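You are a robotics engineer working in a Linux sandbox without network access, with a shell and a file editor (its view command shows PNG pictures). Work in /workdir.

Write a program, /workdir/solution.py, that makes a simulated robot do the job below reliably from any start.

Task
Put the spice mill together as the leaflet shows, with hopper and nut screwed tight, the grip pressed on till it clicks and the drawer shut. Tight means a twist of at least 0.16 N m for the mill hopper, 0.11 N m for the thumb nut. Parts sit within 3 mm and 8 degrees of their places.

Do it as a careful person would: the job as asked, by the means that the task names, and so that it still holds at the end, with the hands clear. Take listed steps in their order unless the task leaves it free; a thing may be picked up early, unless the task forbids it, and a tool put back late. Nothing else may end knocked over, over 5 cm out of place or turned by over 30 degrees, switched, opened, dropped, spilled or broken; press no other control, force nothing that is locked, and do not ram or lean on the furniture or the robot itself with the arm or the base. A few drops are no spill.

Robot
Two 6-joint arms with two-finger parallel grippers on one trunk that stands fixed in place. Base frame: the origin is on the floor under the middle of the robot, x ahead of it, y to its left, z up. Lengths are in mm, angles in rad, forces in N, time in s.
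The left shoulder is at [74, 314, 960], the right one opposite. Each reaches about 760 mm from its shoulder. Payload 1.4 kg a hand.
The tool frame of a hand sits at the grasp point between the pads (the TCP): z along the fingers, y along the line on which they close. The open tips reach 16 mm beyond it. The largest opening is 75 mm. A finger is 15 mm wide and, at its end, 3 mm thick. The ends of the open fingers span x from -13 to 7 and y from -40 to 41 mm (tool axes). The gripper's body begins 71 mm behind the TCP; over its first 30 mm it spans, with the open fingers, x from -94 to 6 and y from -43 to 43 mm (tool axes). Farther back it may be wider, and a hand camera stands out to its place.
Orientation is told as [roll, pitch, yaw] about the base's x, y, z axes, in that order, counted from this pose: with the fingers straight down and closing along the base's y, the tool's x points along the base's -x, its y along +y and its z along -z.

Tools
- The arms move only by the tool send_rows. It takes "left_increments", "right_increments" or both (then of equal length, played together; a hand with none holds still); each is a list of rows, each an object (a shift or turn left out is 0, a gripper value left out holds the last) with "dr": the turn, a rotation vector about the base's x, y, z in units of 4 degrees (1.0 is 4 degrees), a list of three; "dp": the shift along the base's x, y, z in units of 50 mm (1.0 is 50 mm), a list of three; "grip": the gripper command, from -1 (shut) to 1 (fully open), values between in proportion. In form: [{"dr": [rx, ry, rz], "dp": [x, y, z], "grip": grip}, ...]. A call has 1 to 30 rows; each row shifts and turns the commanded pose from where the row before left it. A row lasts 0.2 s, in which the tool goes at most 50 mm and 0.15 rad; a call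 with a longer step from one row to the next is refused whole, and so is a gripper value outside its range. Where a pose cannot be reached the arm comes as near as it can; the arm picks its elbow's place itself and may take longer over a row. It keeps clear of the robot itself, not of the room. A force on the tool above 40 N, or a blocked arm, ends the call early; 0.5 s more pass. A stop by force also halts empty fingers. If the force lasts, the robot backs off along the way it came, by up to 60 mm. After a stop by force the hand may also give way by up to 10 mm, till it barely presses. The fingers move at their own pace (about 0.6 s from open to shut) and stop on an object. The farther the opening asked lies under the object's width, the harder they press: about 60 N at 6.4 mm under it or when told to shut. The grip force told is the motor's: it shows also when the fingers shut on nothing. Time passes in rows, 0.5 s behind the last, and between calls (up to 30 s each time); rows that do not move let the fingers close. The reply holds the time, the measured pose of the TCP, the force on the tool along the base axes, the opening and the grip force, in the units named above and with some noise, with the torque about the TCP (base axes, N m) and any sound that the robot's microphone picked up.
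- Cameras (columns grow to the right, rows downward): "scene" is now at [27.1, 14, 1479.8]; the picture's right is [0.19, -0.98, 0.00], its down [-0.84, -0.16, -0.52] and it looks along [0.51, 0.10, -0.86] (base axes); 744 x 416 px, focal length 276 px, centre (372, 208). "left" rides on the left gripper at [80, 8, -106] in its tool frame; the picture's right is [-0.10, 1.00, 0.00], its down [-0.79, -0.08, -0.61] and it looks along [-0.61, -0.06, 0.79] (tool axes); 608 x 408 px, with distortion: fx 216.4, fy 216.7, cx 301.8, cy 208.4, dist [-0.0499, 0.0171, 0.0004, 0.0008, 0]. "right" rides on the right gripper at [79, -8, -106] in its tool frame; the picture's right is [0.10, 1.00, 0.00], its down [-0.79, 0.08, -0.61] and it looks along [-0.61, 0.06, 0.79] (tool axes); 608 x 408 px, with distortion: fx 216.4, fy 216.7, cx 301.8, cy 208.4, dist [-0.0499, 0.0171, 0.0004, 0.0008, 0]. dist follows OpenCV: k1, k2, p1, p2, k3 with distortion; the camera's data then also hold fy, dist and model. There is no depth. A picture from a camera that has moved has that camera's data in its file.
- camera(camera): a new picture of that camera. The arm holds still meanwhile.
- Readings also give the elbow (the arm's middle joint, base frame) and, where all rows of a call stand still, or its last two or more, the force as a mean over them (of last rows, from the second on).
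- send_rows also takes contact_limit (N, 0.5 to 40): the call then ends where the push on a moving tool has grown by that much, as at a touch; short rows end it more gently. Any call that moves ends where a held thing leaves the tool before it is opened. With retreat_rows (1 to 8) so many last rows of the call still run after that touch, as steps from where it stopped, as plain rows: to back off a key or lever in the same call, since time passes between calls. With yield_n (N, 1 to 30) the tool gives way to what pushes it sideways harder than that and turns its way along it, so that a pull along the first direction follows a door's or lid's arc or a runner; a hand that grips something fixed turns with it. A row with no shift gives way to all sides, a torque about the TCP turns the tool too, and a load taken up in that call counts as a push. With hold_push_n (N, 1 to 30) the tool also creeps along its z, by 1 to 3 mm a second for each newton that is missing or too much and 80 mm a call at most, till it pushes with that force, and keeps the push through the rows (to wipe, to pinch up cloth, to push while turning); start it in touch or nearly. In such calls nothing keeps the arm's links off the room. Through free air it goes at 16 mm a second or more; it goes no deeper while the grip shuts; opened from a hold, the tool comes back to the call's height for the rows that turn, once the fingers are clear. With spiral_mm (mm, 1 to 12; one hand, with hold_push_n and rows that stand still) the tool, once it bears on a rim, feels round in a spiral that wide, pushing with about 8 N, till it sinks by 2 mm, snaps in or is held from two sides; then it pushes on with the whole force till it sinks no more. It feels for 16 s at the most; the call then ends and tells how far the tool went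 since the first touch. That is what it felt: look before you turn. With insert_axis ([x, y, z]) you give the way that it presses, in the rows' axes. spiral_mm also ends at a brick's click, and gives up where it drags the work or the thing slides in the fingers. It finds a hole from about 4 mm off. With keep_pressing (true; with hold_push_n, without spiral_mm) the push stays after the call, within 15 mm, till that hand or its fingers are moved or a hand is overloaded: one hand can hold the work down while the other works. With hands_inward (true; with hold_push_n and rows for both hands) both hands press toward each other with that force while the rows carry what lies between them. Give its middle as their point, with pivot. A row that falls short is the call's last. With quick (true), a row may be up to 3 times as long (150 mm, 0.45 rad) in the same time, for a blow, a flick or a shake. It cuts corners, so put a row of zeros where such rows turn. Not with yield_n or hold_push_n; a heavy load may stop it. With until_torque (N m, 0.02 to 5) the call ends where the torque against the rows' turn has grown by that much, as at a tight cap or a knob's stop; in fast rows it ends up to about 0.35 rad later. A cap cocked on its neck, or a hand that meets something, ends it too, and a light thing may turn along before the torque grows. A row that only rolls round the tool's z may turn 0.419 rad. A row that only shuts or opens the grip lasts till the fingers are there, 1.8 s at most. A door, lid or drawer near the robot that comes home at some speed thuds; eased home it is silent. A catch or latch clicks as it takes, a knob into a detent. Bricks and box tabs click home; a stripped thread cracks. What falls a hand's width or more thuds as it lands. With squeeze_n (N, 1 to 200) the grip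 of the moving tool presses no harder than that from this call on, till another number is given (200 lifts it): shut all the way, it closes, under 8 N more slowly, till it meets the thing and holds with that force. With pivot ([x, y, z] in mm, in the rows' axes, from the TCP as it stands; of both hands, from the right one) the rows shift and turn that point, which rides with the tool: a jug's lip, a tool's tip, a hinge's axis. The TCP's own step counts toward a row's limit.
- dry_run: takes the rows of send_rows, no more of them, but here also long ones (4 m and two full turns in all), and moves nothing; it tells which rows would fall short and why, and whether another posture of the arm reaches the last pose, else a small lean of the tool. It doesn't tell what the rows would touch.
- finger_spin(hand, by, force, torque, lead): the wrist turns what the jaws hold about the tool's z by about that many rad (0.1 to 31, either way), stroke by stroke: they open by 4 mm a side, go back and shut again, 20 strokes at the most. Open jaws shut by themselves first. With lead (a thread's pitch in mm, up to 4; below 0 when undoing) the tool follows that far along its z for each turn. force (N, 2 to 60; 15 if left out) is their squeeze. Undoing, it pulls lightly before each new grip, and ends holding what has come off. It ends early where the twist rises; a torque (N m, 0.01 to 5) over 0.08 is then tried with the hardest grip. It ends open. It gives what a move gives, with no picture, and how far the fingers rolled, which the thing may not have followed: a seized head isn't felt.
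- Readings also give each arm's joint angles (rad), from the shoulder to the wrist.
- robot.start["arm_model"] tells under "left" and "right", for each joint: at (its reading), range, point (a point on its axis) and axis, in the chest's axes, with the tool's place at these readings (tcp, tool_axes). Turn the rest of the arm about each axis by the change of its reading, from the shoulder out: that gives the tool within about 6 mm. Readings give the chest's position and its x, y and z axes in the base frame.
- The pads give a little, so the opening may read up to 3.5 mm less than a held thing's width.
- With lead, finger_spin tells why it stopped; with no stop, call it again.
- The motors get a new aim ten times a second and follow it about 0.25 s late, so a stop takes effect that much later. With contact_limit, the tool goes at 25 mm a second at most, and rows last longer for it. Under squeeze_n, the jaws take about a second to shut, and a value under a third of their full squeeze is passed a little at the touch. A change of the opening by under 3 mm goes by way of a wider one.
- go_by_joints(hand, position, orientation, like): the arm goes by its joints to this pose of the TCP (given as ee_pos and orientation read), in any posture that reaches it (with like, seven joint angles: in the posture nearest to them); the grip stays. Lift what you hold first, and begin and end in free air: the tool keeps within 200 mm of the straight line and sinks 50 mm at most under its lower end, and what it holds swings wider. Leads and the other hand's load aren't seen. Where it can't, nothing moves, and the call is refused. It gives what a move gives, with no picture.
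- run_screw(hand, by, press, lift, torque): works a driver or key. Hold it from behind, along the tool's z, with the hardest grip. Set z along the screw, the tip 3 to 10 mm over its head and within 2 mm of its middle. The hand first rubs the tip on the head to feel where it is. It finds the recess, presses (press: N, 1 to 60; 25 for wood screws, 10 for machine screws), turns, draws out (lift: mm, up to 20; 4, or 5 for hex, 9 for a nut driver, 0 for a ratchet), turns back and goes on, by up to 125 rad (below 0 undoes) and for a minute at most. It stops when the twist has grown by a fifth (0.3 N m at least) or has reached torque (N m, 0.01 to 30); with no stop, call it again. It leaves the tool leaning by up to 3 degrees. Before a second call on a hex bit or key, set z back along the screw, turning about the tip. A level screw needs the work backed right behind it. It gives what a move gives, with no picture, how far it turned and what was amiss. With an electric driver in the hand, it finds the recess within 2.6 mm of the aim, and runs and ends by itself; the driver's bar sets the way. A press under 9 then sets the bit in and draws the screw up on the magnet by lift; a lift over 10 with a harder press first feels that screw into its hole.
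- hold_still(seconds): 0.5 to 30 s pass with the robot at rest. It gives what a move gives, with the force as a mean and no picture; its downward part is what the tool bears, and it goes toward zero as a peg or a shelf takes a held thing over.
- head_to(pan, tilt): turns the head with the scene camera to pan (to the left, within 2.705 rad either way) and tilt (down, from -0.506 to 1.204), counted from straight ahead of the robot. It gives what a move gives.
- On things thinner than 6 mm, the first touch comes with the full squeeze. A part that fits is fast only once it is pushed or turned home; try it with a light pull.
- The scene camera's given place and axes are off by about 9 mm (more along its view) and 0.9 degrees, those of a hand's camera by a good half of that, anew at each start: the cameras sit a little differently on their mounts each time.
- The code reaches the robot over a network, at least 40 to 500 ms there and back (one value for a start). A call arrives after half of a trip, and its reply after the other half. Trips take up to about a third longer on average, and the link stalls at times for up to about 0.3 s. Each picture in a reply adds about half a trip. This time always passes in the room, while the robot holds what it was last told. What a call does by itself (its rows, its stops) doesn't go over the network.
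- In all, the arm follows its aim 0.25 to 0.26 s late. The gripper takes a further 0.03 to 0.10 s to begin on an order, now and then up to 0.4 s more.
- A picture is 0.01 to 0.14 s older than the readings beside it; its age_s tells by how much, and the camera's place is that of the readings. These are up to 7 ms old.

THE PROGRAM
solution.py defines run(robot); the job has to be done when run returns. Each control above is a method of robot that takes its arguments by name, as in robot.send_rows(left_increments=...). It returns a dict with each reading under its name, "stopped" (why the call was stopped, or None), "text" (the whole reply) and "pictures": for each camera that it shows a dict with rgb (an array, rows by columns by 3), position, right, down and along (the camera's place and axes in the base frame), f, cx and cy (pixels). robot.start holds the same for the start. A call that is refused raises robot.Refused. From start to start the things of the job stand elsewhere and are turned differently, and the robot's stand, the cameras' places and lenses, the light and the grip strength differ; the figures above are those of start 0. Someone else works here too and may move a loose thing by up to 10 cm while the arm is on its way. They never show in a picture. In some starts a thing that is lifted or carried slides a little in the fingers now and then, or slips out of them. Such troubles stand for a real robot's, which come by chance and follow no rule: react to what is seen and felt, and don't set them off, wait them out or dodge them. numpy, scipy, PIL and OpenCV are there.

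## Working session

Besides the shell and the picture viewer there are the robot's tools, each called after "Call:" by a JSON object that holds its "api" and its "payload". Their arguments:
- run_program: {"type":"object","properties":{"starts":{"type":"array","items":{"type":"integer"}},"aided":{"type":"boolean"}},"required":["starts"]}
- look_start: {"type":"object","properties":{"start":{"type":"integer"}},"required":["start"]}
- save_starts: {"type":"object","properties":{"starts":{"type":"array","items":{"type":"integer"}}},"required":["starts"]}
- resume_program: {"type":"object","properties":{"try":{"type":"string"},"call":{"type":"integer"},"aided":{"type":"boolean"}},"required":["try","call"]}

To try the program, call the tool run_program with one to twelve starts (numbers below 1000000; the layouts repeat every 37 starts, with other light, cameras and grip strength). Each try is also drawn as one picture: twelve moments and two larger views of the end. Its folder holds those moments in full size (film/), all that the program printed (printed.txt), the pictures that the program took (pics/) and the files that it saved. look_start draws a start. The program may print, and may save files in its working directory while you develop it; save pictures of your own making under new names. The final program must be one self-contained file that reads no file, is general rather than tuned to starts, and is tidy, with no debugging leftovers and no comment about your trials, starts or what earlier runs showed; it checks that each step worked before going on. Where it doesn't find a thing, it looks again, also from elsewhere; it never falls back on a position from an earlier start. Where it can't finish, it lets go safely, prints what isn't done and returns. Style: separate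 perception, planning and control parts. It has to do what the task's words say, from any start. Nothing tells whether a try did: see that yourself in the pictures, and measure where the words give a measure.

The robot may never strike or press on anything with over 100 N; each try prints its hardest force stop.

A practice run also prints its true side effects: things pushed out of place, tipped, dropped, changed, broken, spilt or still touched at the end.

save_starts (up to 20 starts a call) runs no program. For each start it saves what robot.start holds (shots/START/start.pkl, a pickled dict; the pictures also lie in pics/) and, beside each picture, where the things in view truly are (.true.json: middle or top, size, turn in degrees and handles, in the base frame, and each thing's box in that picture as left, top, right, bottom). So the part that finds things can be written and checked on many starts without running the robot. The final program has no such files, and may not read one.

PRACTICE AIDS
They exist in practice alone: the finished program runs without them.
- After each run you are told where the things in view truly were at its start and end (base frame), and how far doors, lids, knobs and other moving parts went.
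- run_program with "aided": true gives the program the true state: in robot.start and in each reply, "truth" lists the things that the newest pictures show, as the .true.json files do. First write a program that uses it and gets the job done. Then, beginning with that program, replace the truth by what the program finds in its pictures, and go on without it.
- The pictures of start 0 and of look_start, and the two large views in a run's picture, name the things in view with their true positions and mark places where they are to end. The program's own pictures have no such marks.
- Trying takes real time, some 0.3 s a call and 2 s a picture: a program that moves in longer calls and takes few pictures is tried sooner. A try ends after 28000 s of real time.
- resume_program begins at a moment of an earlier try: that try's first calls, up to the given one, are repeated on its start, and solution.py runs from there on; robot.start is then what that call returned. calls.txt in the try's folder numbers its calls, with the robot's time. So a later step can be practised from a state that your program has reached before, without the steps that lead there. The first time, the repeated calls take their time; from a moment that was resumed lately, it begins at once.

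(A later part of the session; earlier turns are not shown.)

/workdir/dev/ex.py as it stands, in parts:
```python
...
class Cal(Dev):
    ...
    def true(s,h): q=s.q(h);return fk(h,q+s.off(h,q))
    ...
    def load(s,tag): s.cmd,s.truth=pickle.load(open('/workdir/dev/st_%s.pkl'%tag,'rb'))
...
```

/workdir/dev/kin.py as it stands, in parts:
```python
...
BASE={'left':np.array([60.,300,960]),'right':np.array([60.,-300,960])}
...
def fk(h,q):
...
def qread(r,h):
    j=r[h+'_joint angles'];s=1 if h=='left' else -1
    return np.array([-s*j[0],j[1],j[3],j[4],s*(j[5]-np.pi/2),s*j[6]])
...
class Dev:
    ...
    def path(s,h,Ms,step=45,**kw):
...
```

Call:
{"api": "resume_program", "payload": {"try": "020_start13", "call": 16, "aided": true}}

```text
start 13: the program ran to its end; ended at 75 s after 35 calls; force stops 0; side effects: none; picture: runs/024_start13/film.png
truly, at the start (base frame, mm): spice mill case middle [469.0, 31.0, 796.0], turned -90.0 degrees; spice drawer middle [333.0, -90.0, 774.0], turned -77.0 degrees; ring burr middle [457.0, 233.0, 764.0], turned -117.0 degrees; burr spindle middle [514.0, 191.0, 814.0], turned -90.0 degrees; hopper cover middle [367.0, 203.0, 762.0], turned -85.0 degrees; thrust collar middle [320.0, 313.0, 757.0], turned 155.0 degrees; mill crank middle [535.0, -211.0, 766.0], turned -113.0 degrees; mill hopper middle [420.0, 314.0, 777.0], turned -167.0 degrees; thumb nut middle [493.0, -129.0, 762.0], turned -92.0 degrees; crank grip middle [404.0, -273.0, 771.0], turned -76.0 degrees; pastry board middle [424.0, 31.0, 753.0], turned -90.0 degrees
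truly, at the end (base frame, mm): spice mill case middle [469.0, 31.0, 796.0], turned -90.0 degrees; spice drawer middle [452.0, 31.0, 786.0], turned -90.0 degrees; ring burr middle [457.0, 233.0, 764.0], turned -117.0 degrees; burr spindle middle [514.0, 191.0, 814.0], turned -90.0 degrees; hopper cover middle [367.0, 203.0, 762.0], turned -85.0 degrees; thrust collar middle [320.0, 313.0, 757.0], turned 155.0 degrees; mill crank middle [535.0, -211.0, 766.0], turned -113.0 degrees; mill hopper middle [420.0, 314.0, 777.0], turned -167.0 degrees; thumb nut middle [493.0, -129.0, 762.0], turned -92.0 degrees; crank grip middle [405.0, -273.0, 771.0], turned -76.0 degrees; pastry board middle [424.0, 31.0, 753.0], turned -90.0 degrees; mill leaflet middle [730.0, 19.0, 873.0], turned -89.0 degrees
33] [-0.09 -0.87  9.48] [1.7, 1.8, 0.2]
(-1, 4, -1, 0.17) [-2.55  2.76 -0.7 ] [-0.21  0.05  9.65] [-0.9, -0.7, -1.5]
(1, -7, -1, 0.17) [ 1.25 -1.74 -0.69] [ 0.37 -0.15 10.2 ] [0.2, 1.6, -1.0]
  #1 spice drawer [364.0, 20.0, 786.0] yaw -80.0 tilt 0 [764.0, 808.0] 
(4, -6, -1, 0.08) [ 2.91 -0.7  -0.64] [1.03 0.38 5.31] [-0.2, -0.9, -0.5]
(6, -5, -1, 0) [ 5.31 -0.48 -0.47] [1.31 0.5  0.79] [-0.6, -1.0, -0.3]
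(12, -3, -1, 0) [ 9.56 -1.38 -1.2 ] [0.42 0.45 0.37] [-1.9, -1.0, 0.0]
  #2 spice drawer [372.0, 31.0, 787.0] yaw -89.0 tilt 1 [764.0, 810.0] 
(25, 0, 0, 0) [23.58 -1.12 -1.3 ] [-0.03  0.34 -0.  ] [0.4, -2.3, 0.0]
(50, 0, 0, 0) [48.99 -1.4  -0.72] [-0.08  0.09  0.08] [-1.1, 0.4, -1.5]
  #3 spice drawer [411.0, 31.0, 787.0] yaw -90.0 tilt 0 [765.0, 809.0] 
  #4 spice drawer [411.0, 31.0, 786.0] yaw -90.0 tilt 0 [764.0, 808.0] 
push t 56.1 [336.2  27.4 794.7] lag [3.2 3.6 3. ] F [-0.1, -0.6, -0.7] M [-0.01, 0.01, -0.03] gap 0.0 38.7  
push t 57.3 [344.   29.  797.5] lag [1.4 1.9 0.1] F [-1.1, -0.8, 0.6] M [-0.01, 0.0, -0.04] gap 0.0 39.1  
push t 58.5 [349.2  28.5 797.3] lag [2.1 2.4 0.2] F [-0.7, -0.1, -0.4] M [-0.01, 0.03, -0.05] gap 0.0 38.9  
  #5 spice drawer [424.0, 31.0, 786.0] yaw -89.0 tilt 0 [764.0, 808.0] 
push t 60.5 [354.6  28.2 796.7] lag [2.7 2.7 0.8] F [-1.8, -0.6, 1.6] M [-0.01, 0.0, -0.02] gap 0.0 39.5  
push t 61.7 [361.2  27.9 795.7] lag [2.  3.  1.7] F [-1.9, -1.5, 1.4] M [-0.03, -0.02, -0.04] gap 0.0 39.7  
push t 62.9 [367.   28.3 796.5] lag [2.2 2.6 0.8] F [-0.3, -0.3, 0.8] M [-0.02, 0.02, 0.0] gap 0.0 39.1  
  #6 spice drawer [442.0, 31.0, 786.0] yaw -89.0 tilt 0 [764.0, 808.0] 
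push t 64.8 [373.   28.7 796.3] lag [2.2 2.1 1. ] F [-0.8, -1.5, 0.6] M [-0.01, 0.0, -0.06] gap 0.0 39.5  
push t 66.0 [377.4  29.4 795.8] lag [3.7 1.4 1.4] F [-1.5, -1.4, -0.9] M [0.03, 0.01, -0.04] gap 0.0 39.4  
push t 67.2 [377.9  28.9 791.2] lag [9.2 1.9 6. ] F [-2.2, -1.0, 0.3] M [0.03, -0.01, -0.03] gap 0.0 39.1  
  #7 spice drawer [452.0, 31.0, 786.0] yaw -90.0 tilt 0 [764.0, 808.0] 
push t 69.4 [378.4  29.1 790.1] lag [14.7  1.8  7. ] F [-3.0, -0.4, 0.8] M [-0.02, 0.02, 0.0] gap 0.0 39.8  
push t 70.6 [379.4  28.8 787.5] lag [19.6  2.1  9.6] F [-5.6, -0.9, 1.7] M [-0.03, -0.04, -0.04] gap 0.0 39.3  
push t 71.8 [380.   28.6 787.2] lag [25.   2.3  9.9] F [-6.7, -1.9, 0.0] M [0.03, -0.1, -0.04] gap 0.0 39.6  
  #8 spice drawer [453.0, 31.0, 788.0] yaw -90.0 tilt 3 [763.0, 812.0] 
  #9 spice drawer [452.0, 31.0, 786.0] yaw -90.0 tilt 0 [764.0, 808.0]
```

```bash
cd /workdir; head -14 runs/024_start13/printed.txt | cut -c1-200
```

```text
resumed 0.14142135623734164
  #0 spice drawer [355.0, 32.0, 786.0] yaw -90.0 tilt 0 [764.0, 809.0] 
(-13, 4, -1, 0.17) [-10.04   4.61   0.33] [-0.09 -0.87  9.48] [1.7, 1.8, 0.2]
(-1, 4, -1, 0.17) [-2.55  2.76 -0.7 ] [-0.21  0.05  9.65] [-0.9, -0.7, -1.5]
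(1, -7, -1, 0.17) [ 1.25 -1.74 -0.69] [ 0.37 -0.15 10.2 ] [0.2, 1.6, -1.0]
  #1 spice drawer [364.0, 20.0, 786.0] yaw -80.0 tilt 0 [764.0, 808.0] 
(4, -6, -1, 0.08) [ 2.91 -0.7  -0.64] [1.03 0.38 5.31] [-0.2, -0.9, -0.5]
(6, -5, -1, 0) [ 5.31 -0.48 -0.47] [1.31 0.5  0.79] [-0.6, -1.0, -0.3]
(12, -3, -1, 0) [ 9.56 -1.38 -1.2 ] [0.42 0.45 0.37] [-1.9, -1.0, 0.0]
  #2 spice drawer [372.0, 31.0, 787.0] yaw -89.0 tilt 1 [764.0, 810.0] 
(25, 0, 0, 0) [23.58 -1.12 -1.3 ] [-0.03  0.34 -0.  ] [0.4, -2.3, 0.0]
(50, 0, 0, 0) [48.99 -1.4  -0.72] [-0.08  0.09  0.08] [-1.1, 0.4, -1.5]
  #3 spice drawer [411.0, 31.0, 787.0] yaw -90.0 tilt 0 [765.0, 809.0] 
  #4 spice drawer [411.0, 31.0, 786.0] yaw -90.0 tilt 0 [764.0, 808.0] 
```

```bash
cd /workdir; df -h /workdir | tail -1; python3 - <<'EOF'
import pickle,json,glob,sys,numpy as np
sys.path.insert(0,'dev')
from kin import *
np.set_printoptions(precision=1,suppress=True,linewidth=200)
out=[]
for s in range(37):
    d=pickle.load(open(f'shots/{s}/start.pkl','rb'));T_={}
    for f in glob.glob(f'shots/{s}/pics/*.true.json'):
        j=json.load(open(f));j=j if isinstance(j,list) else j.get('things',j)
        for t in j: T_[t['name']]=t
    e=[np.linalg.norm(fk(h,qread(d,h))[:3,3]-d[h+'_ee_pos']) for h in BASE]
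    L=T_.get('mill leaflet');B=T_.get('pastry board')
    k='centre' if 'centre' in (L or B or {'centre':0}) else 'middle'
    print(s,np.array(e),d['chest position'],d['head pan, tilt'],np.array(d['left_ee_pos']),np.array(d['right_ee_pos']),(np.array(L[k])-B[k],L['size'],L['yaw']) if L and B else '',B and B['size'],B and B['foot_top_z'])
print(sorted(T_))
EOF
```

```text
/dev/vda        252G  2.2G   79G   3% /
0 [0.2 0.3] [0.1, 0.0, 959.9] [0.188, 1.03] [ 220.3  500.1 1028.9] [ 291.9 -415.3  998.1]  None None
1 [0.5 0.7] [0.1, 0.1, 960.0] [0.52, 1.082] [282.6 322.4 999. ] [273.   -0.1 999.4]  [640.0, 340.0, 26.0] [740.0, 766.0]
2 [0.4 0.4] [-0.1, 0.1, 960.0] [-0.223, 0.935] [282.1 437.7 998.7] [ 283.2 -176.4  999.6]  [640.0, 340.0, 26.0] [740.0, 766.0]
3 [0.4 0.3] [0.1, 0.0, 960.0] [0.244, 1.101] [323.1 295.5 999.7] [272.  -24.4 998.4] (array([304.,   0., 120.]), [420.0, 193.0, 265.0], -90.0) [640.0, 340.0, 26.0] [740.0, 766.0]
4 [0.4 0.4] [-0.1, 0.1, 959.9] [0.138, 1.026] [302.5 141.1 999.7] [ 267.2 -456.2  997.8]  [640.0, 340.0, 26.0] [740.0, 766.0]
5 [0.2 0.7] [0.0, -0.0, 960.1] [0.188, 1.011] [305.1 134.4 999.4] [ 276.1 -442.3  997.1]  [640.0, 340.0, 26.0] [740.0, 766.0]
6 [0.4 0.3] [-0.2, -0.1, 960.0] [0.045, 0.904] [285.5 167.3 999.4] [268.2 -66.3 999.4]  [640.0, 340.0, 26.0] [740.0, 766.0]
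7 [0.4 0.4] [-0.0, -0.1, 959.9] [0.113, 1.051] [ 220.6  494.5 1033.5] [264.8 -71.6 998.9]  [640.0, 340.0, 26.0] [740.0, 766.0]
8 [0.6 0.3] [0.2, -0.0, 960.0] [-0.262, 1.107] [270.7 448.1 998.2] [ 286.6 -170.9  998.7]  [640.0, 340.0, 26.0] [740.0, 766.0]
9 [0.4 0.2] [0.2, 0.1, 959.7] [-0.218, 1.082] [ 267.3   60.7 1020.5] [ 303.6 -145.6 1002.3] (array([306., -16., 120.]), [420.0, 193.0, 265.0], -90.0) [640.0, 340.0, 26.0] [740.0, 766.0]
10 [0.7 0.2] [0.1, -0.2, 960.0] [-0.19, 1.058] [261.7  76.8 999.9] [ 289.8 -167.1  999.4]  [640.0, 340.0, 26.0] [740.0, 766.0]
11 [0.3 0.5] [0.1, 0.0, 959.9] [0.087, 1.037] [ 288.   168.4 1000.4] [ 281.6 -432.7  998.5]  [640.0, 340.0, 26.0] [740.0, 766.0]
12 [0.3 0.4] [-0.1, -0.0, 959.9] [0.129, 1.066] [310.  127.1 999.6] [266.2 -63.5 998.9]  [640.0, 340.0, 26.0] [740.0, 766.0]
13 [0.4 0.5] [0.1, 0.0, 960.2] [0.073, 1.115] [253.5 476.9 997.2] [260.7 -82.9 999.2]  [640.0, 340.0, 26.0] [740.0, 766.0]
14 [0.3 0.3] [-0.0, 0.1, 959.9] [0.031, 1.033] [ 261.6  460.8 1018.7] [ 310.3 -126.5  999.5]  [640.0, 340.0, 26.0] [740.0, 766.0]
15 [0.3 0.5] [-0.1, -0.1, 959.9] [0.065, 1.018] [307.  133.  999.9] [ 314.  -117.3  999.4]  [640.0, 340.0, 26.0] [740.0, 766.0]
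16 [0.4 0.2] [0.0, -0.0, 960.0] [0.129, 1.042] [279.  280.8 999.3] [270.7 -41.3 999. ]  [640.0, 340.0, 26.0] [740.0, 766.0]
17 [0.3 0.3] [0.0, 0.1, 960.0] [0.419, 1.047] [174.1 532.3 999.1] [ 272.9   -7.6 1000.2]  [640.0, 340.0, 26.0] [740.0, 766.0]
18 [0.5 0.4] [0.0, -0.1, 959.9] [0.059, 1.035] [295.3 159.8 999.3] [ 306.  -133.   999.1]  [640.0, 340.0, 26.0] [740.0, 766.0]
19 [0.4 0.3] [0.1, 0.1, 959.9] [0.717, 1.016] [248.8 377.5 998.7] [ 398.5 -302.2  883.1]  [640.0, 340.0, 26.0] [740.0, 766.0]
20 [0.5 0.3] [-0.0, -0.1, 960.2] [-0.136, 1.035] [309.9 124.2 999.5] [ 251.4 -472.8 1021.2]  [640.0, 340.0, 26.0] [740.0, 766.0]
21 [0.3 0.6] [-0.1, -0.0, 960.0] [0.258, 1.018] [ 210.7  514.1 1021.6] [275.  -16.2 999. ]  [640.0, 340.0, 26.0] [740.0, 766.0]
22 [0.1 0.4] [0.0, -0.1, 959.9] [0.15, 1.059] [295.4 156.  999.4] [ 312.5 -115.1 1000.2] (array([313.,   4., 120.]), [420.0, 193.0, 265.0], -89.0) [640.0, 340.0, 26.0] [740.0, 766.0]
23 [0.4 0.2] [0.2, -0.0, 960.0] [0.463, 1.019] [328.1 343.2 999.5] [273.9  -6.9 999.5]  [640.0, 340.0, 26.0] [740.0, 766.0]
24 [0.4 0.3] [-0.0, 0.2, 960.0] [0.038, 1.011] [288.2 172.5 999.2] [ 281.9 -435.1  996.9]  [640.0, 340.0, 26.0] [740.0, 766.0]
25 [0.6 0.3] [-0.1, 0.1, 960.2] [0.012, 0.976] [303.  144.  999.5] [ 299.1 -146.8  999.4]  [640.0, 340.0, 26.0] [740.0, 766.0]
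26 [0.2 0.4] [-0.0, 0.1, 959.9] [0.222, 1.08] [ 204.8  518.4 1000. ] [267.  -47.  999.5]  [640.0, 340.0, 26.0] [740.0, 766.0]
27 [0.2 0.1] [0.1, 0.0, 960.0] [0.021, 1.061] [226.1 503.  999.6] [268.3 -59.8 999.2]  [640.0, 340.0, 26.0] [740.0, 766.0]
28 [0.2 0.3] [-0.0, 0.0, 960.0] [0.243, 1.155] [ 198.7  509.1 1002.2] [ 299.2 -397.3  997.1]  None None
29 [0.3 0.3] [-0.2, -0.0, 959.9] [0.168, 1.084] [306.4 247.4 999.5] [ 304.  -385.8  997.2] (array([306.,   7., 120.]), [420.0, 193.0, 265.0], -91.0) [640.0, 340.0, 26.0] [740.0, 766.0]
30 [0.3 0.3] [-0.0, 0.0, 960.0] [0.119, 1.033] [252.7 476.7 997.8] [ 260.3  -77.3 1020.5]  [640.0, 340.0, 26.0] [740.0, 766.0]
31 [0.4 0.3] [0.0, -0.2, 960.0] [0.199, 1.028] [325.6 215.7 999.2] [265.7 -61.3 999.5]  [640.0, 340.0, 26.0] [740.0, 766.0]
32 [0.4 0.3] [-0.0, 0.0, 959.9] [0.159, 0.888] [292.1 158.3 999.5] [264.9 -70.2 998.7]  [640.0, 340.0, 26.0] [740.0, 766.0]
33 [0.3 0.2] [-0.2, 0.1, 960.1] [-0.323, 1.005] [278.4 438.9 997. ] [ 321.1 -228.7  999.7] (array([309.,   0., 120.]), [420.0, 193.0, 265.0], -87.0) [640.0, 340.0, 26.0] [740.0, 766.0]
34 [0.7 0.2] [-0.1, -0.0, 959.8] [0.182, 1.07] [ 262.    72.7 1025.5] [ 258.5 -470.1  999.1]  [640.0, 340.0, 26.0] [740.0, 766.0]
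35 [0.2 0.5] [-0.0, 0.0, 960.0] [0.052, 1.068] [304.8 140.4 999.6] [261.6 -78.4 999.3] (array([303.,   4., 120.]), [420.0, 193.0, 265.0], -90.0) [640.0, 340.0, 26.0] [740.0, 766.0]
36 [0.6 0.6] [-0.0, -0.2, 960.1] [0.094, 1.028] [271.3 444.7 998.4] [ 290.  -159.9 1000.7]  [640.0, 340.0, 26.0] [740.0, 766.0]
['burr spindle', 'crank grip', 'hopper cover', 'mill crank', 'mill hopper', 'pastry board', 'ring burr', 'spice drawer', 'spice mill case', 'thrust collar', 'thumb nut']
```

```bash
cd /workdir; ls; ls dev src; cat src/p1_math.py
```

```text
dev
k0.py
mont.py
pics
runs
shots
solution.py
src
start0
tab.py
tab2.py
v
dev:
__pycache__
arm.pkl
cal.pkl
ex.py
kin.py
log_13.pkl
m_all.py
m_arm.py
m_arm2.py
m_case.py
m_fing.py
mfit.py
o1.txt
o2.txt
st_hop.pkl
st_hop2.pkl
sv.py
t1.py
t2.py

src:
__pycache__
p1_math.py
"""Assembles the spice mill in the order of its leaflet.

Lengths are in mm, angles in rad, poses are 4 x 4 matrices.  The file has these parts:
geometry, models, perception, planning, control and the job itself.
"""
import itertools
from dataclasses import dataclass

import cv2
import numpy as np
from scipy import ndimage
from scipy.spatial import ConvexHull
from scipy.spatial.transform import Rotation

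# ======================================================================================
# Geometry
# ======================================================================================

X, Y, Z = np.eye(3)
norm = np.linalg.norm


def unit(v):
    v = np.asarray(v, float)
    return v / np.maximum(norm(v, axis=-1, keepdims=True), 1e-12)


def rot(vector):
    """Rotation matrix of a rotation vector."""
    return cv2.Rodrigues(np.array(vector, float))[0]


def rotvec(matrix):
    return Rotation.from_matrix(matrix[:3, :3]).as_rotvec()


def pose(position=(0, 0, 0), rotation=None):
    out = np.eye(4)
    out[:3, 3] = position
    if rotation is not None:
        out[:3, :3] = rotation
    return out


def inv(frame):
    return pose(-frame[:3, :3].T @ frame[:3, 3], frame[:3, :3].T)


def apply(frame, points):
    return np.asarray(points, float) @ frame[:3, :3].T + frame[:3, 3]


def shifted(frame, shift):
    return pose(frame[:3, 3] + shift, frame[:3, :3])


def turned(frame, vector, about):
    """The frame turned by a rotation vector about a point."""
    turn = rot(vector)
    return pose(about + turn @ (frame[:3, 3] - about), turn @ frame[:3, :3])


def swing(a, b):
    """The shortest rotation vector that takes direction a to direction b."""
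    axis = np.cross(a, b)
    if norm(axis) < 1e-9 and np.dot(a, b) < 0:
        return np.pi * unit(np.cross(a, X if abs(a[0]) < 0.9 else Y))
    return unit(axis) * np.arctan2(norm(axis), np.dot(a, b))


def angle_between(a, b):
    return np.arctan2(norm(np.cross(a, b)), np.dot(a, b))


def heading(v):
    return np.arctan2(v[1], v[0])


def level(angle):
    """The horizontal unit vector with that heading."""
    return np.array([np.cos(angle), np.sin(angle), 0.0])


def wrap(angle, period=2 * np.pi):
    return (angle + period / 2) % period - period / 2


class Hull:
    """A convex solid, given by its corners."""

    def __init__(self, corners, material):
        self.corners, self.material = np.array(corners, float), material
        hull = ConvexHull(self.corners)
        self.planes = np.unique(hull.equations.round(6), axis=0)
        self.creases = []
        for i, others in enumerate(hull.neighbors):
            for j in others[others > i]:
                normals = hull.equations[[i, j], :3]
                if normals[0] @ normals[1] < 0.9999:
                    a, b = self.corners[np.intersect1d(hull.simplices[i], hull.simplices[j])]
                    self.creases.append((a, b, unit(normals.sum(0))))

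    def cast(self, eye, rays):
        """Distance and surface normal where each ray meets the solid."""
        slope = rays @ self.planes[:, :3].T
        slope[slope == 0] = 1e-12
        t = -(self.planes[:, :3] @ eye + self.planes[:, 3]) / slope
        entries = np.where(slope < 0, t, -np.inf)
        near, far = entries.max(1), np.where(slope > 0, t, np.inf).min(1)
        return np.where((near < far) & (near > 0), near, np.inf), self.planes[entries.argmax(1), :3]

    def edges(self, eye, spacing):
        """Points on the edges, with their tangents and outward directions."""
        return [line_samples(a, b, out, spacing) for a, b, out in self.creases]


class Lathe:
    """A solid of revolution; its profile runs counter-clockwise through (radius, height)."""

    def __init__(self, profile, material, place=None):
        self.profile, self.material = np.array(profile, float), material
        self.place = np.eye(4) if place is None else place
        a, b = self.profile, np.roll(self.profile, -1, 0)
        normals = unit((b - a)[:, ::-1] * [1, -1])
        before = np.roll(normals, 1, 0)
        self.rings = [(p, unit(n + m), n, m) for p, n, m in zip(a, normals, before) if p[0] > 0]
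        real = a[:, 0] + b[:, 0] > 0
        self.a, self.b, self.normals = a[real], b[real], normals[real]
        around = np.array([level(t) for t in np.arange(16) * np.pi / 8])
        self.corners = apply(self.place, np.vstack([r * around + z * Z for r, z in a]))

    def cast(self, eye, rays):
        eye, rays = apply(inv(self.place), eye), rays @ self.place[:3, :3]
        (r0, z0), (r1, z1) = self.a.T, self.b.T
        flat = z0 == z1
        taper = (r1 - r0) / np.where(flat, 1, z1 - z0)
        radius, rise = r0 + taper * (eye[2] - z0), rays[:, 2:]
        across, toward = 1 - rise ** 2, rays[:, :2] @ eye[:2, None]
        qa, qb = across - (taper * rise) ** 2, toward - radius * taper * rise
        with np.errstate(all="ignore"):
            root = np.sqrt(qb ** 2 - qa * (eye[:2] @ eye[:2] - radius ** 2))
            t = np.stack([(-qb - root) / qa, (-qb + root) / qa])
            height = eye[2] + t * rise
            t = np.where((height - z0) * (height - z1) < 0, t, np.inf)
            t = np.where(t > 0, t, np.inf).min(0)
            plane = (z0[flat] - eye[2]) / rise
            reach = eye[:2] @ eye[:2] + plane * (2 * toward + plane * across)
            on_ring = (reach - r0[flat] ** 2) * (reach - r1[flat] ** 2) < 0
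            t[:, flat] = np.where(on_ring & (plane > 0), plane, np.inf)
        near, normal = t.min(1), self.normals[t.argmin(1)]
        radial = unit(eye[:2] + rays[:, :2] * np.minimum(near, 1e6)[:, None])
        return near, np.c_[radial * normal[:, :1], normal[:, 1]] @ self.place[:3, :3].T

    def edges(self, eye, spacing):
        eye, found = apply(inv(self.place), eye), []
        for (r, z), out, _, _ in self.rings:
            count = max(10, int(2 * np.pi * r / spacing))
            t = (np.arange(count) + 0.5) * 2 * np.pi / count
            radial = np.c_[np.cos(t), np.sin(t), 0 * t]
            found.append((r * radial + z * Z, np.cross(Z, radial), out[0] * radial + out[1] * Z))
        for a, b, n in zip(self.a, self.b, self.normals):
            cosine = (n @ a - n[1] * eye[2]) / (n[0] * norm(eye[:2]) + 1e-9)
            if n[0] > 0.05 and abs(cosine) < 1:
                for side in (-1, 1):
                    radial = level(heading(eye) + side * np.arccos(cosine))
                    found.append(line_samples(a[0] * radial + a[1] * Z, b[0] * radial + b[1] * Z,
                                              n[0] * radial + n[1] * Z, spacing))
        turn = self.place[:3, :3].T
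        return [(apply(self.place, p), t @ turn, n @ turn) for p, t, n in found]


def line_samples(a, b, outward, spacing):
    count = int(norm(b - a) / spacing + 0.5)
    steps = (np.arange(count)[:, None] + 0.5) / max(count, 1)
    return a + steps * (b - a), np.tile(unit(b - a), (count, 1)), np.tile(outward, (count, 1))


def box(xs, ys, zs, material):
    return Hull(list(itertools.product(xs, ys, zs)), material)


class Shape:
    """A rigid thing made of solids."""

    def __init__(self, *solids):
        self.solids = solids
        self.balls = []
        for solid in solids:
            middle = (solid.corners.min(0) + solid.corners.max(0)) / 2
            self.balls.append((middle, 1.02 * norm(solid.corners - middle, axis=1).max()))
        self.corners = np.vstack([solid.corners for solid in solids])
        self.low, self.high = self.corners.min(0), self.corners.max(0)
        self.middle = (self.low + self.high) / 2
        self.radius = norm(self.corners - self.middle, axis=1).max()


def cast(things, rays):
    """Shoots rays from the origin at (shape, pose) pairs: distance, normal, material, thing."""
    depth, normals = np.full(len(rays), np.inf), np.zeros((len(rays), 3))
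    material, owner = np.zeros(len(rays), int), np.full(len(rays), -1)
    for index, (shape, frame) in enumerate(things):
        eye, local = inv(frame)[:3, 3], rays @ frame[:3, :3]
        for solid, (middle, radius) in zip(shape.solids, shape.balls):
            to_ball = middle - eye
            near = np.flatnonzero(to_ball @ to_ball - (local @ to_ball) ** 2 < radius ** 2)
            if len(near):
                t, normal = solid.cast(eye, local[near])
                hit = t < depth[near]
                near = near[hit]
                depth[near], normals[near] = t[hit], normal[hit] @ frame[:3, :3].T
                material[near], owner[near] = solid.material, index
    return depth, normals, material, owner
```

```bash
cd /workdir; cat dev/kin.py; cat dev/ex.py
```

```text
import numpy as np, pickle, os
from scipy.spatial.transform import Rotation as Rot
DOWN=np.diag([-1.,1,-1])
BASE={'left':np.array([60.,300,960]),'right':np.array([60.,-300,960])}
L1=264.;L2=np.hypot(245,60);A2=np.arctan2(60,245)
LO=np.array([-2.5,-1.536,0.24,-1.536,-1.536,-2.059]);HI=np.array([2.5,2.059,3.054,1.536,1.536,2.059])
def rv(v): return Rot.from_rotvec(v).as_matrix()
def lg(R): return Rot.from_matrix(R).as_rotvec()
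def rx(a): return rv([a,0,0])
def ry(a): return rv([0,a,0])
def rz(a): return rv([0,0,a])
def T(R=np.eye(3),p=(0,0,0)):
    M=np.eye(4);M[:3,:3]=R;M[:3,3]=p;return M
inv=np.linalg.inv
def fk(h,q):
    a,q2,q3,q4,ph,ps=q
    e=np.array([20,0,0])+ry(q2)@[0,0,L1]
    j4=e+ry(q2+q3-np.pi/2)@[245,0,60]
    th=q2+q3+q4-np.pi
    w=j4+ry(th)@[0,0,-74]
    R=ry(th)@rx(ph)@rz(ps)@DOWN
    p=w+R@[44,0,166.27]
    return T(rz(a)@R,BASE[h]+rz(a)@p)
def ik(h,M):
    R=M[:3,:3];w=M[:3,3]-R@[44,0,166.27]-BASE[h]
    a=np.arctan2(w[1],w[0]);w=rz(-a)@w
    th,ph,ps=Rot.from_matrix(rz(-a)@R@DOWN).as_euler('YXZ')
    j=w+ry(th)@[0,0,74]-[20,0,0]
    d=np.hypot(j[0],j[2])
    c=(d*d-L1*L1-L2*L2)/(2*L1*L2)
    if abs(c)>1: return None
    b=np.arccos(c)
    q2=np.arctan2(j[0],j[2])-np.arctan2(L2*np.sin(b),L1+L2*np.cos(b))
    q3=b+A2
    return np.array([a,q2,q3,th+np.pi-q2-q3,ph,ps])
def ok(h,M,m=0.05):
    q=ik(h,M)
    return q is not None and (q>LO+m).all() and (q<HI-m).all() and q[2]>0.55
def qread(r,h):
    j=r[h+'_joint angles'];s=1 if h=='left' else -1
    return np.array([-s*j[0],j[1],j[3],j[4],s*(j[5]-np.pi/2),s*j[6]])
def pread(r,h):
    return T(Rot.from_euler('xyz',r[h+'_orientation']).as_matrix()@DOWN,r[h+'_ee_pos'])
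def tool(p,yaw=0,pitch=0,roll=0):
    return T(rz(yaw)@ry(-pitch)@rx(roll)@DOWN,p)
class Dev:
    def __init__(s,robot):
        s.robot=robot;s.r=robot.start;s.cmd={h:pread(s.r,h) for h in BASE};s.n=0;s.truth={}
        s.note(s.r)
    def note(s,r):
        for t in r.get('truth') or []: s.truth[t['name']]=t
    def pose(s,h): return pread(s.r,h)
    def show(s,h,tag=''):
        r=s.r;print(tag,'t',r['time'],r[h+'_ee_pos'],r[h+'_orientation'],'F',r[h+'_ft_force'],'M',r[h+'_torque'],'gap',r[h+'_finger_gap'],r[h+'_grip_force'],r['stopped'],{k:v for k,v in r.items() if not k.startswith(('left_','right_','chest','head','stops so','left joints','right joints')) and k not in('text','pictures','truth','time','stopped','arm_model')} or '')
    def rows(s,h,rows,**kw):
        for i in range(0,len(rows),30):
            s.r=s.robot.send_rows(**{h+'_increments':rows[i:i+30]},**kw)
            if s.r['stopped']:
                s.show(h,'STOP');s.cmd[h]=s.pose(h);return False
        return True
    def path(s,h,Ms,step=45,**kw):
        rows=[];c=s.cmd[h]
        for M in Ms:
            dp=M[:3,3]-c[:3,3];dr=lg(M[:3,:3]@c[:3,:3].T)
            n=max(1,int(np.ceil(max(np.linalg.norm(dp)/step,np.linalg.norm(dr)/0.14))))
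            rows+=[dict(dp=(dp/n/50).tolist(),dr=(np.degrees(dr)/n/4).tolist())]*n
            c=M
        s.cmd[h]=c
        return s.rows(h,rows,**kw)
    def line(s,h,M,**kw): return s.path(h,[M],**kw)
    def jpath(s,h,A,B):
        qa,qb=ik(h,A),ik(h,B)
        n=max(1,int(np.ceil(max(np.abs(qa-qb).max()/0.1,np.linalg.norm(A[:3,3]-B[:3,3])/40))))
        return [fk(h,qa+(qb-qa)*k/n) for k in range(1,n+1)]
    def go(s,h,M,z=None):
        if not ok(h,M,0.0): print('unreachable',M[:3,3],ik(h,M));return False
        c=s.cmd[h]
        if z is None: return s.path(h,s.jpath(h,c,M))
        def up(X):
            Y=X.copy();Y[2,3]=max(z,X[2,3])
            for k in range(40):
                if ok(h,Y,0.0): break
                d=Y[:3,3]-BASE[h];ax=np.cross(d,[0,0,1]);Y[:3,:3]=rv(0.04*ax/np.linalg.norm(ax))@Y[:3,:3]
            return Y
        A,B=up(c),up(M)
        return s.path(h,s.jpath(h,c,A)+s.jpath(h,A,B)+s.jpath(h,B,M))
    def shift(s,h,d,**kw):
        M=s.cmd[h].copy();M[:3,3]+=d;return s.line(h,M,**kw)
    def grip(s,h,gap,**kw):
        return s.rows(h,[dict(grip=float(np.clip(gap/37.5-1,-1,1)))],**kw)
    def snap(s,h,tag=''):
        r=s.robot.camera(camera=h);s.note(r)
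        d=dict(pic=r['pictures'][h],cam=h,read={k:v for k,v in s.r.items() if k!='pictures'},truth=dict(s.truth),tag=tag,cmd=dict(s.cmd))
        pickle.dump(d,open('snap_%03d.pkl'%s.n,'wb'));print('snap',s.n,h,tag);s.n+=1
        return d
def camtool(h,eye,target,yaw=None,off=0.25):
    """tool pose with the camera at eye and target `off` rad from the camera's axis, on the free side of the picture"""
    d=np.array(target,float)-eye;yaw=np.arctan2(d[1],d[0]) if yaw is None else yaw
    pitch=np.arctan2(np.hypot(d[0],d[1]),-d[2])-0.656+off
    M=tool([0,0,0],yaw,pitch);M[:3,3]=eye-M[:3,:3]@[80,8 if h=='left' else -8,-106]
    return M
def hand_pts(h,gap=75):
    P=[]
    for s in(-1,1):
        for t in np.linspace(0,1,6):
            for x in (7,-13-70*t):
                for y in (gap/2,gap/2+3+25*t): P.append([x,s*y,16-87*t])
    for x in(-94,-44,6):
        for y in(-50,0,50): P.append([x,y,-71])
    c=np.array([80,8 if h=='left' else -8,-106]);d=np.array([-.79,0,-.61]);a=np.array([-.61,0,.79])
    for i in(-22,0,22):
        for j in(-22,0,22):
            for k in(3,-25): P.append(c+[0,i,0]+j*d+k*a)
    return np.array(P,float)
def clear(h,M,truth,gap=75,m=10):
    P=hand_pts(h,gap)@M[:3,:3].T+M[:3,3]
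    if P[:,2].min()<752+m: return False
    for n,t in truth.items():
        if n in('pastry board','mill leaflet'): continue
        L=(P-t['centre'])@rz(np.radians(t['yaw']))
        if ((np.abs(L[:,0])<t['size'][0]/2+m)&(np.abs(L[:,1])<t['size'][1]/2+m)&(P[:,2]<t['foot_top_z'][1]+m)).any(): return False
    x0=truth['burr spindle']['centre'][0]+117
    if (P[:,0]>x0+(P[:,2]-740)*0.25-20).any(): return False
    return True
from kin import *
import time
np.set_printoptions(precision=2,suppress=True,linewidth=200)
Z=np.array([0,0,1.]);norm=np.linalg.norm
CAL=pickle.load(open('/workdir/dev/cal.pkl','rb'))
def tau(h,q):
    a,q2,q3,q4,ph,ps=q;A=rz(a);B=BASE[h];X,Y,Z=np.eye(3)
    s=np.array([20.,0,0]);e=s+ry(q2)@[0,0,264];j4=e+ry(q2+q3-np.pi/2)@[245,0,60];th=q2+q3+q4-np.pi;w=j4+ry(th)@[0,0,-74]
    Rr=ry(th)@rx(ph)@rz(ps)@DOWN
    pts=np.array([B,B+A@s,B+A@e,B+A@j4,B+A@w,B+A@w]);ax=np.array([Z,A@Y,A@Y,A@Y,A@ry(th)@X,A@ry(th)@rx(ph)@Z])
    coms=[(1.0,B+A@(s+e)/2,1),(0.8,B+A@(e+j4)/2,2),(0.4,B+A@(j4+w)/2,3),(0.35,B+A@w,4),(0.7,B+A@(w+Rr@[15,0,60]),5)]
    return np.array([sum(m*9.81e-3*np.cross(c-pts[j],-Z)@ax[j] for m,c,k in coms if k>=j) for j in range(6)])
def sh(M,d):
    N=M.copy();N[:3,3]+=d;return N
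def spin(M,c,a):
    return T(rz(a),np.array(c)-rz(a)@c)@M
def radial(h,p): return np.arctan2(p[1]-BASE[h][1],p[0]-BASE[h][0])
def gp(p,yaw,pitch,depth=8):
    M=tool(p,yaw,pitch);M[:3,3]-=depth*M[:3,2];return M
class Cal(Dev):
    def __init__(s,robot,start):
        super().__init__(robot);s.x={h:CAL[start,h] for h in BASE};s.band={h:np.radians([.15,.4,.4,.3,.2,.25]) for h in BASE}
        s.logf='/workdir/dev/log_%d.pkl'%start
        if s.r['time']>0 and os.path.exists(s.logf):
            f=open(s.logf,'rb');best=None;key=np.r_[s.r['left_ee_pos'],s.r['right_ee_pos'],s.r['time']]
            try:
                while True:
                    k,c,t=pickle.load(f);d=norm(k-key)
                    if best is None or d<=best[0]: best=d,c,t
            except EOFError: pass
            print('resumed',best[0]);s.cmd=best[1];s.truth={**best[2],**s.truth}
    def log(s): pickle.dump((np.r_[s.r['left_ee_pos'],s.r['right_ee_pos'],s.r['time']],dict(s.cmd),dict(s.truth)),open(s.logf,'ab'))
    def rows(s,h,rows,**kw):
        k=super().rows(h,rows,**kw);s.log();return k
    def off(s,h,q): return s.x[h][:6]+s.x[h][15:]*tau(h,q)
    def q(s,h): return ik(h,s.pose(h))
    def true(s,h): q=s.q(h);return fk(h,q+s.off(h,q))
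    def qc(s,h,M): q=ik(h,M);return q-s.off(h,q-s.off(h,q))
    def c(s,h,M): return fk(h,s.qc(h,M))
    def aim(s,h): q=ik(h,s.cmd[h]);return fk(h,q+s.off(h,q))
    def goto(s,h,M,z=None): return s.go(h,s.c(h,M),z)
    def lin(s,h,M,**kw): return s.path(h,[s.c(h,M)],**kw)
    def lins(s,h,Ms,**kw): return s.path(h,[s.c(h,M) for M in Ms],**kw)
    def settle(s,h,M,n=4,tol=0.3,v=False):
        qt=s.qc(h,M);tl=tol/np.array([450,450,350,240,170,100])
        for i in range(n):
            e=qt-s.q(h);qc=ik(h,s.cmd[h]);lag=qc-s.q(h)
            if v: print('  settle',i,s.true(h)[:3,3]-M[:3,3],np.degrees(e),np.degrees(lag))
            if norm(s.true(h)[:3,3]-M[:3,3])<tol: break
            lead=np.where(np.sign(e)==np.sign(lag),np.maximum(np.abs(lag),0.5*s.band[h]),0.7*s.band[h])*np.sign(e)
            s.path(h,[fk(h,np.where(np.abs(e)>tl,qt+lead,qc))])
        if v: print('  settled',s.true(h)[:3,3]-M[:3,3])
    def snap(s,h,tag=''):
        r=s.robot.camera(camera=h);s.note(r)
        d=dict(pic=r['pictures'][h],cam=h,read={k:v for k,v in s.r.items() if k!='pictures'},truth=dict(s.truth),tag=tag,cmd=dict(s.cmd))
        pickle.dump(d,open('snap_%03d.pkl'%s.n,'wb'));s.n+=1
        return d
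    def where(s,name,cam='scene'):
        s.snap(cam,name);t=s.truth[name];print('  #%d'%(s.n-1),name,t['centre'],'yaw',t['yaw'],'tilt',t['tilt'],t['foot_top_z'],{k:v for k,v in t.items() if k not in('name','centre','size','yaw','tilt','foot_top_z')} or '')
        return np.array(t['centre'])
    def say(s,h,tag=''):
        r=s.r;print(tag,'t',r['time'],s.true(h)[:3,3].round(1),'lag',(s.cmd[h][:3,3]-s.pose(h)[:3,3]).round(1),'F',r[h+'_ft_force'],'M',r[h+'_torque'],'gap',r[h+'_finger_gap'],r[h+'_grip_force'],r['stopped'] or '',{k:v for k,v in r.items() if not k.startswith(('left_','right_','chest','head','stops so','left joints','right joints')) and k not in('text','pictures','truth','time','stopped','arm_model')} or '')
    show=say
    def axis(s):
        t=s.truth['spice mill case'];c=np.array(t['centre']);c[2]=t['foot_top_z'][0]
        return c+rz(np.radians(t['yaw']))@[0,5,0]
    def park(s,h): s.goto(h,tool([250,450 if h=='left' else -450,1000]),z=1000)
    def pick(s,h,name,z,pitch,yaw=None,gap=75,squeeze=40,depth=8):
        c=s.where(name);p=np.r_[c[:2],s.truth[name]['foot_top_z'][0]+z]
        M=gp(p,radial(h,p) if yaw is None else yaw,pitch,depth)
        s.grip(h,gap);s.goto(h,sh(M,[0,0,70]),z=950);s.lin(h,M);s.settle(h,M,v=True)
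        s.grip(h,0,squeeze_n=squeeze);s.say(h,'gripped');s.lin(h,sh(M,[0,0,max(60,910-M[2,3])]));c=s.where(name,h)
        return inv(s.true(h))@np.r_[c,1]
    def save(s,tag): pickle.dump((s.cmd,s.truth),open('/workdir/dev/st_%s.pkl'%tag,'wb'))
    def load(s,tag): s.cmd,s.truth=pickle.load(open('/workdir/dev/st_%s.pkl'%tag,'rb'))
def at(c,o,yaw,P):
    M=tool([0,0,0],yaw,P);M[:3,3]=c-M[:3,:3]@o[:3];return M
```

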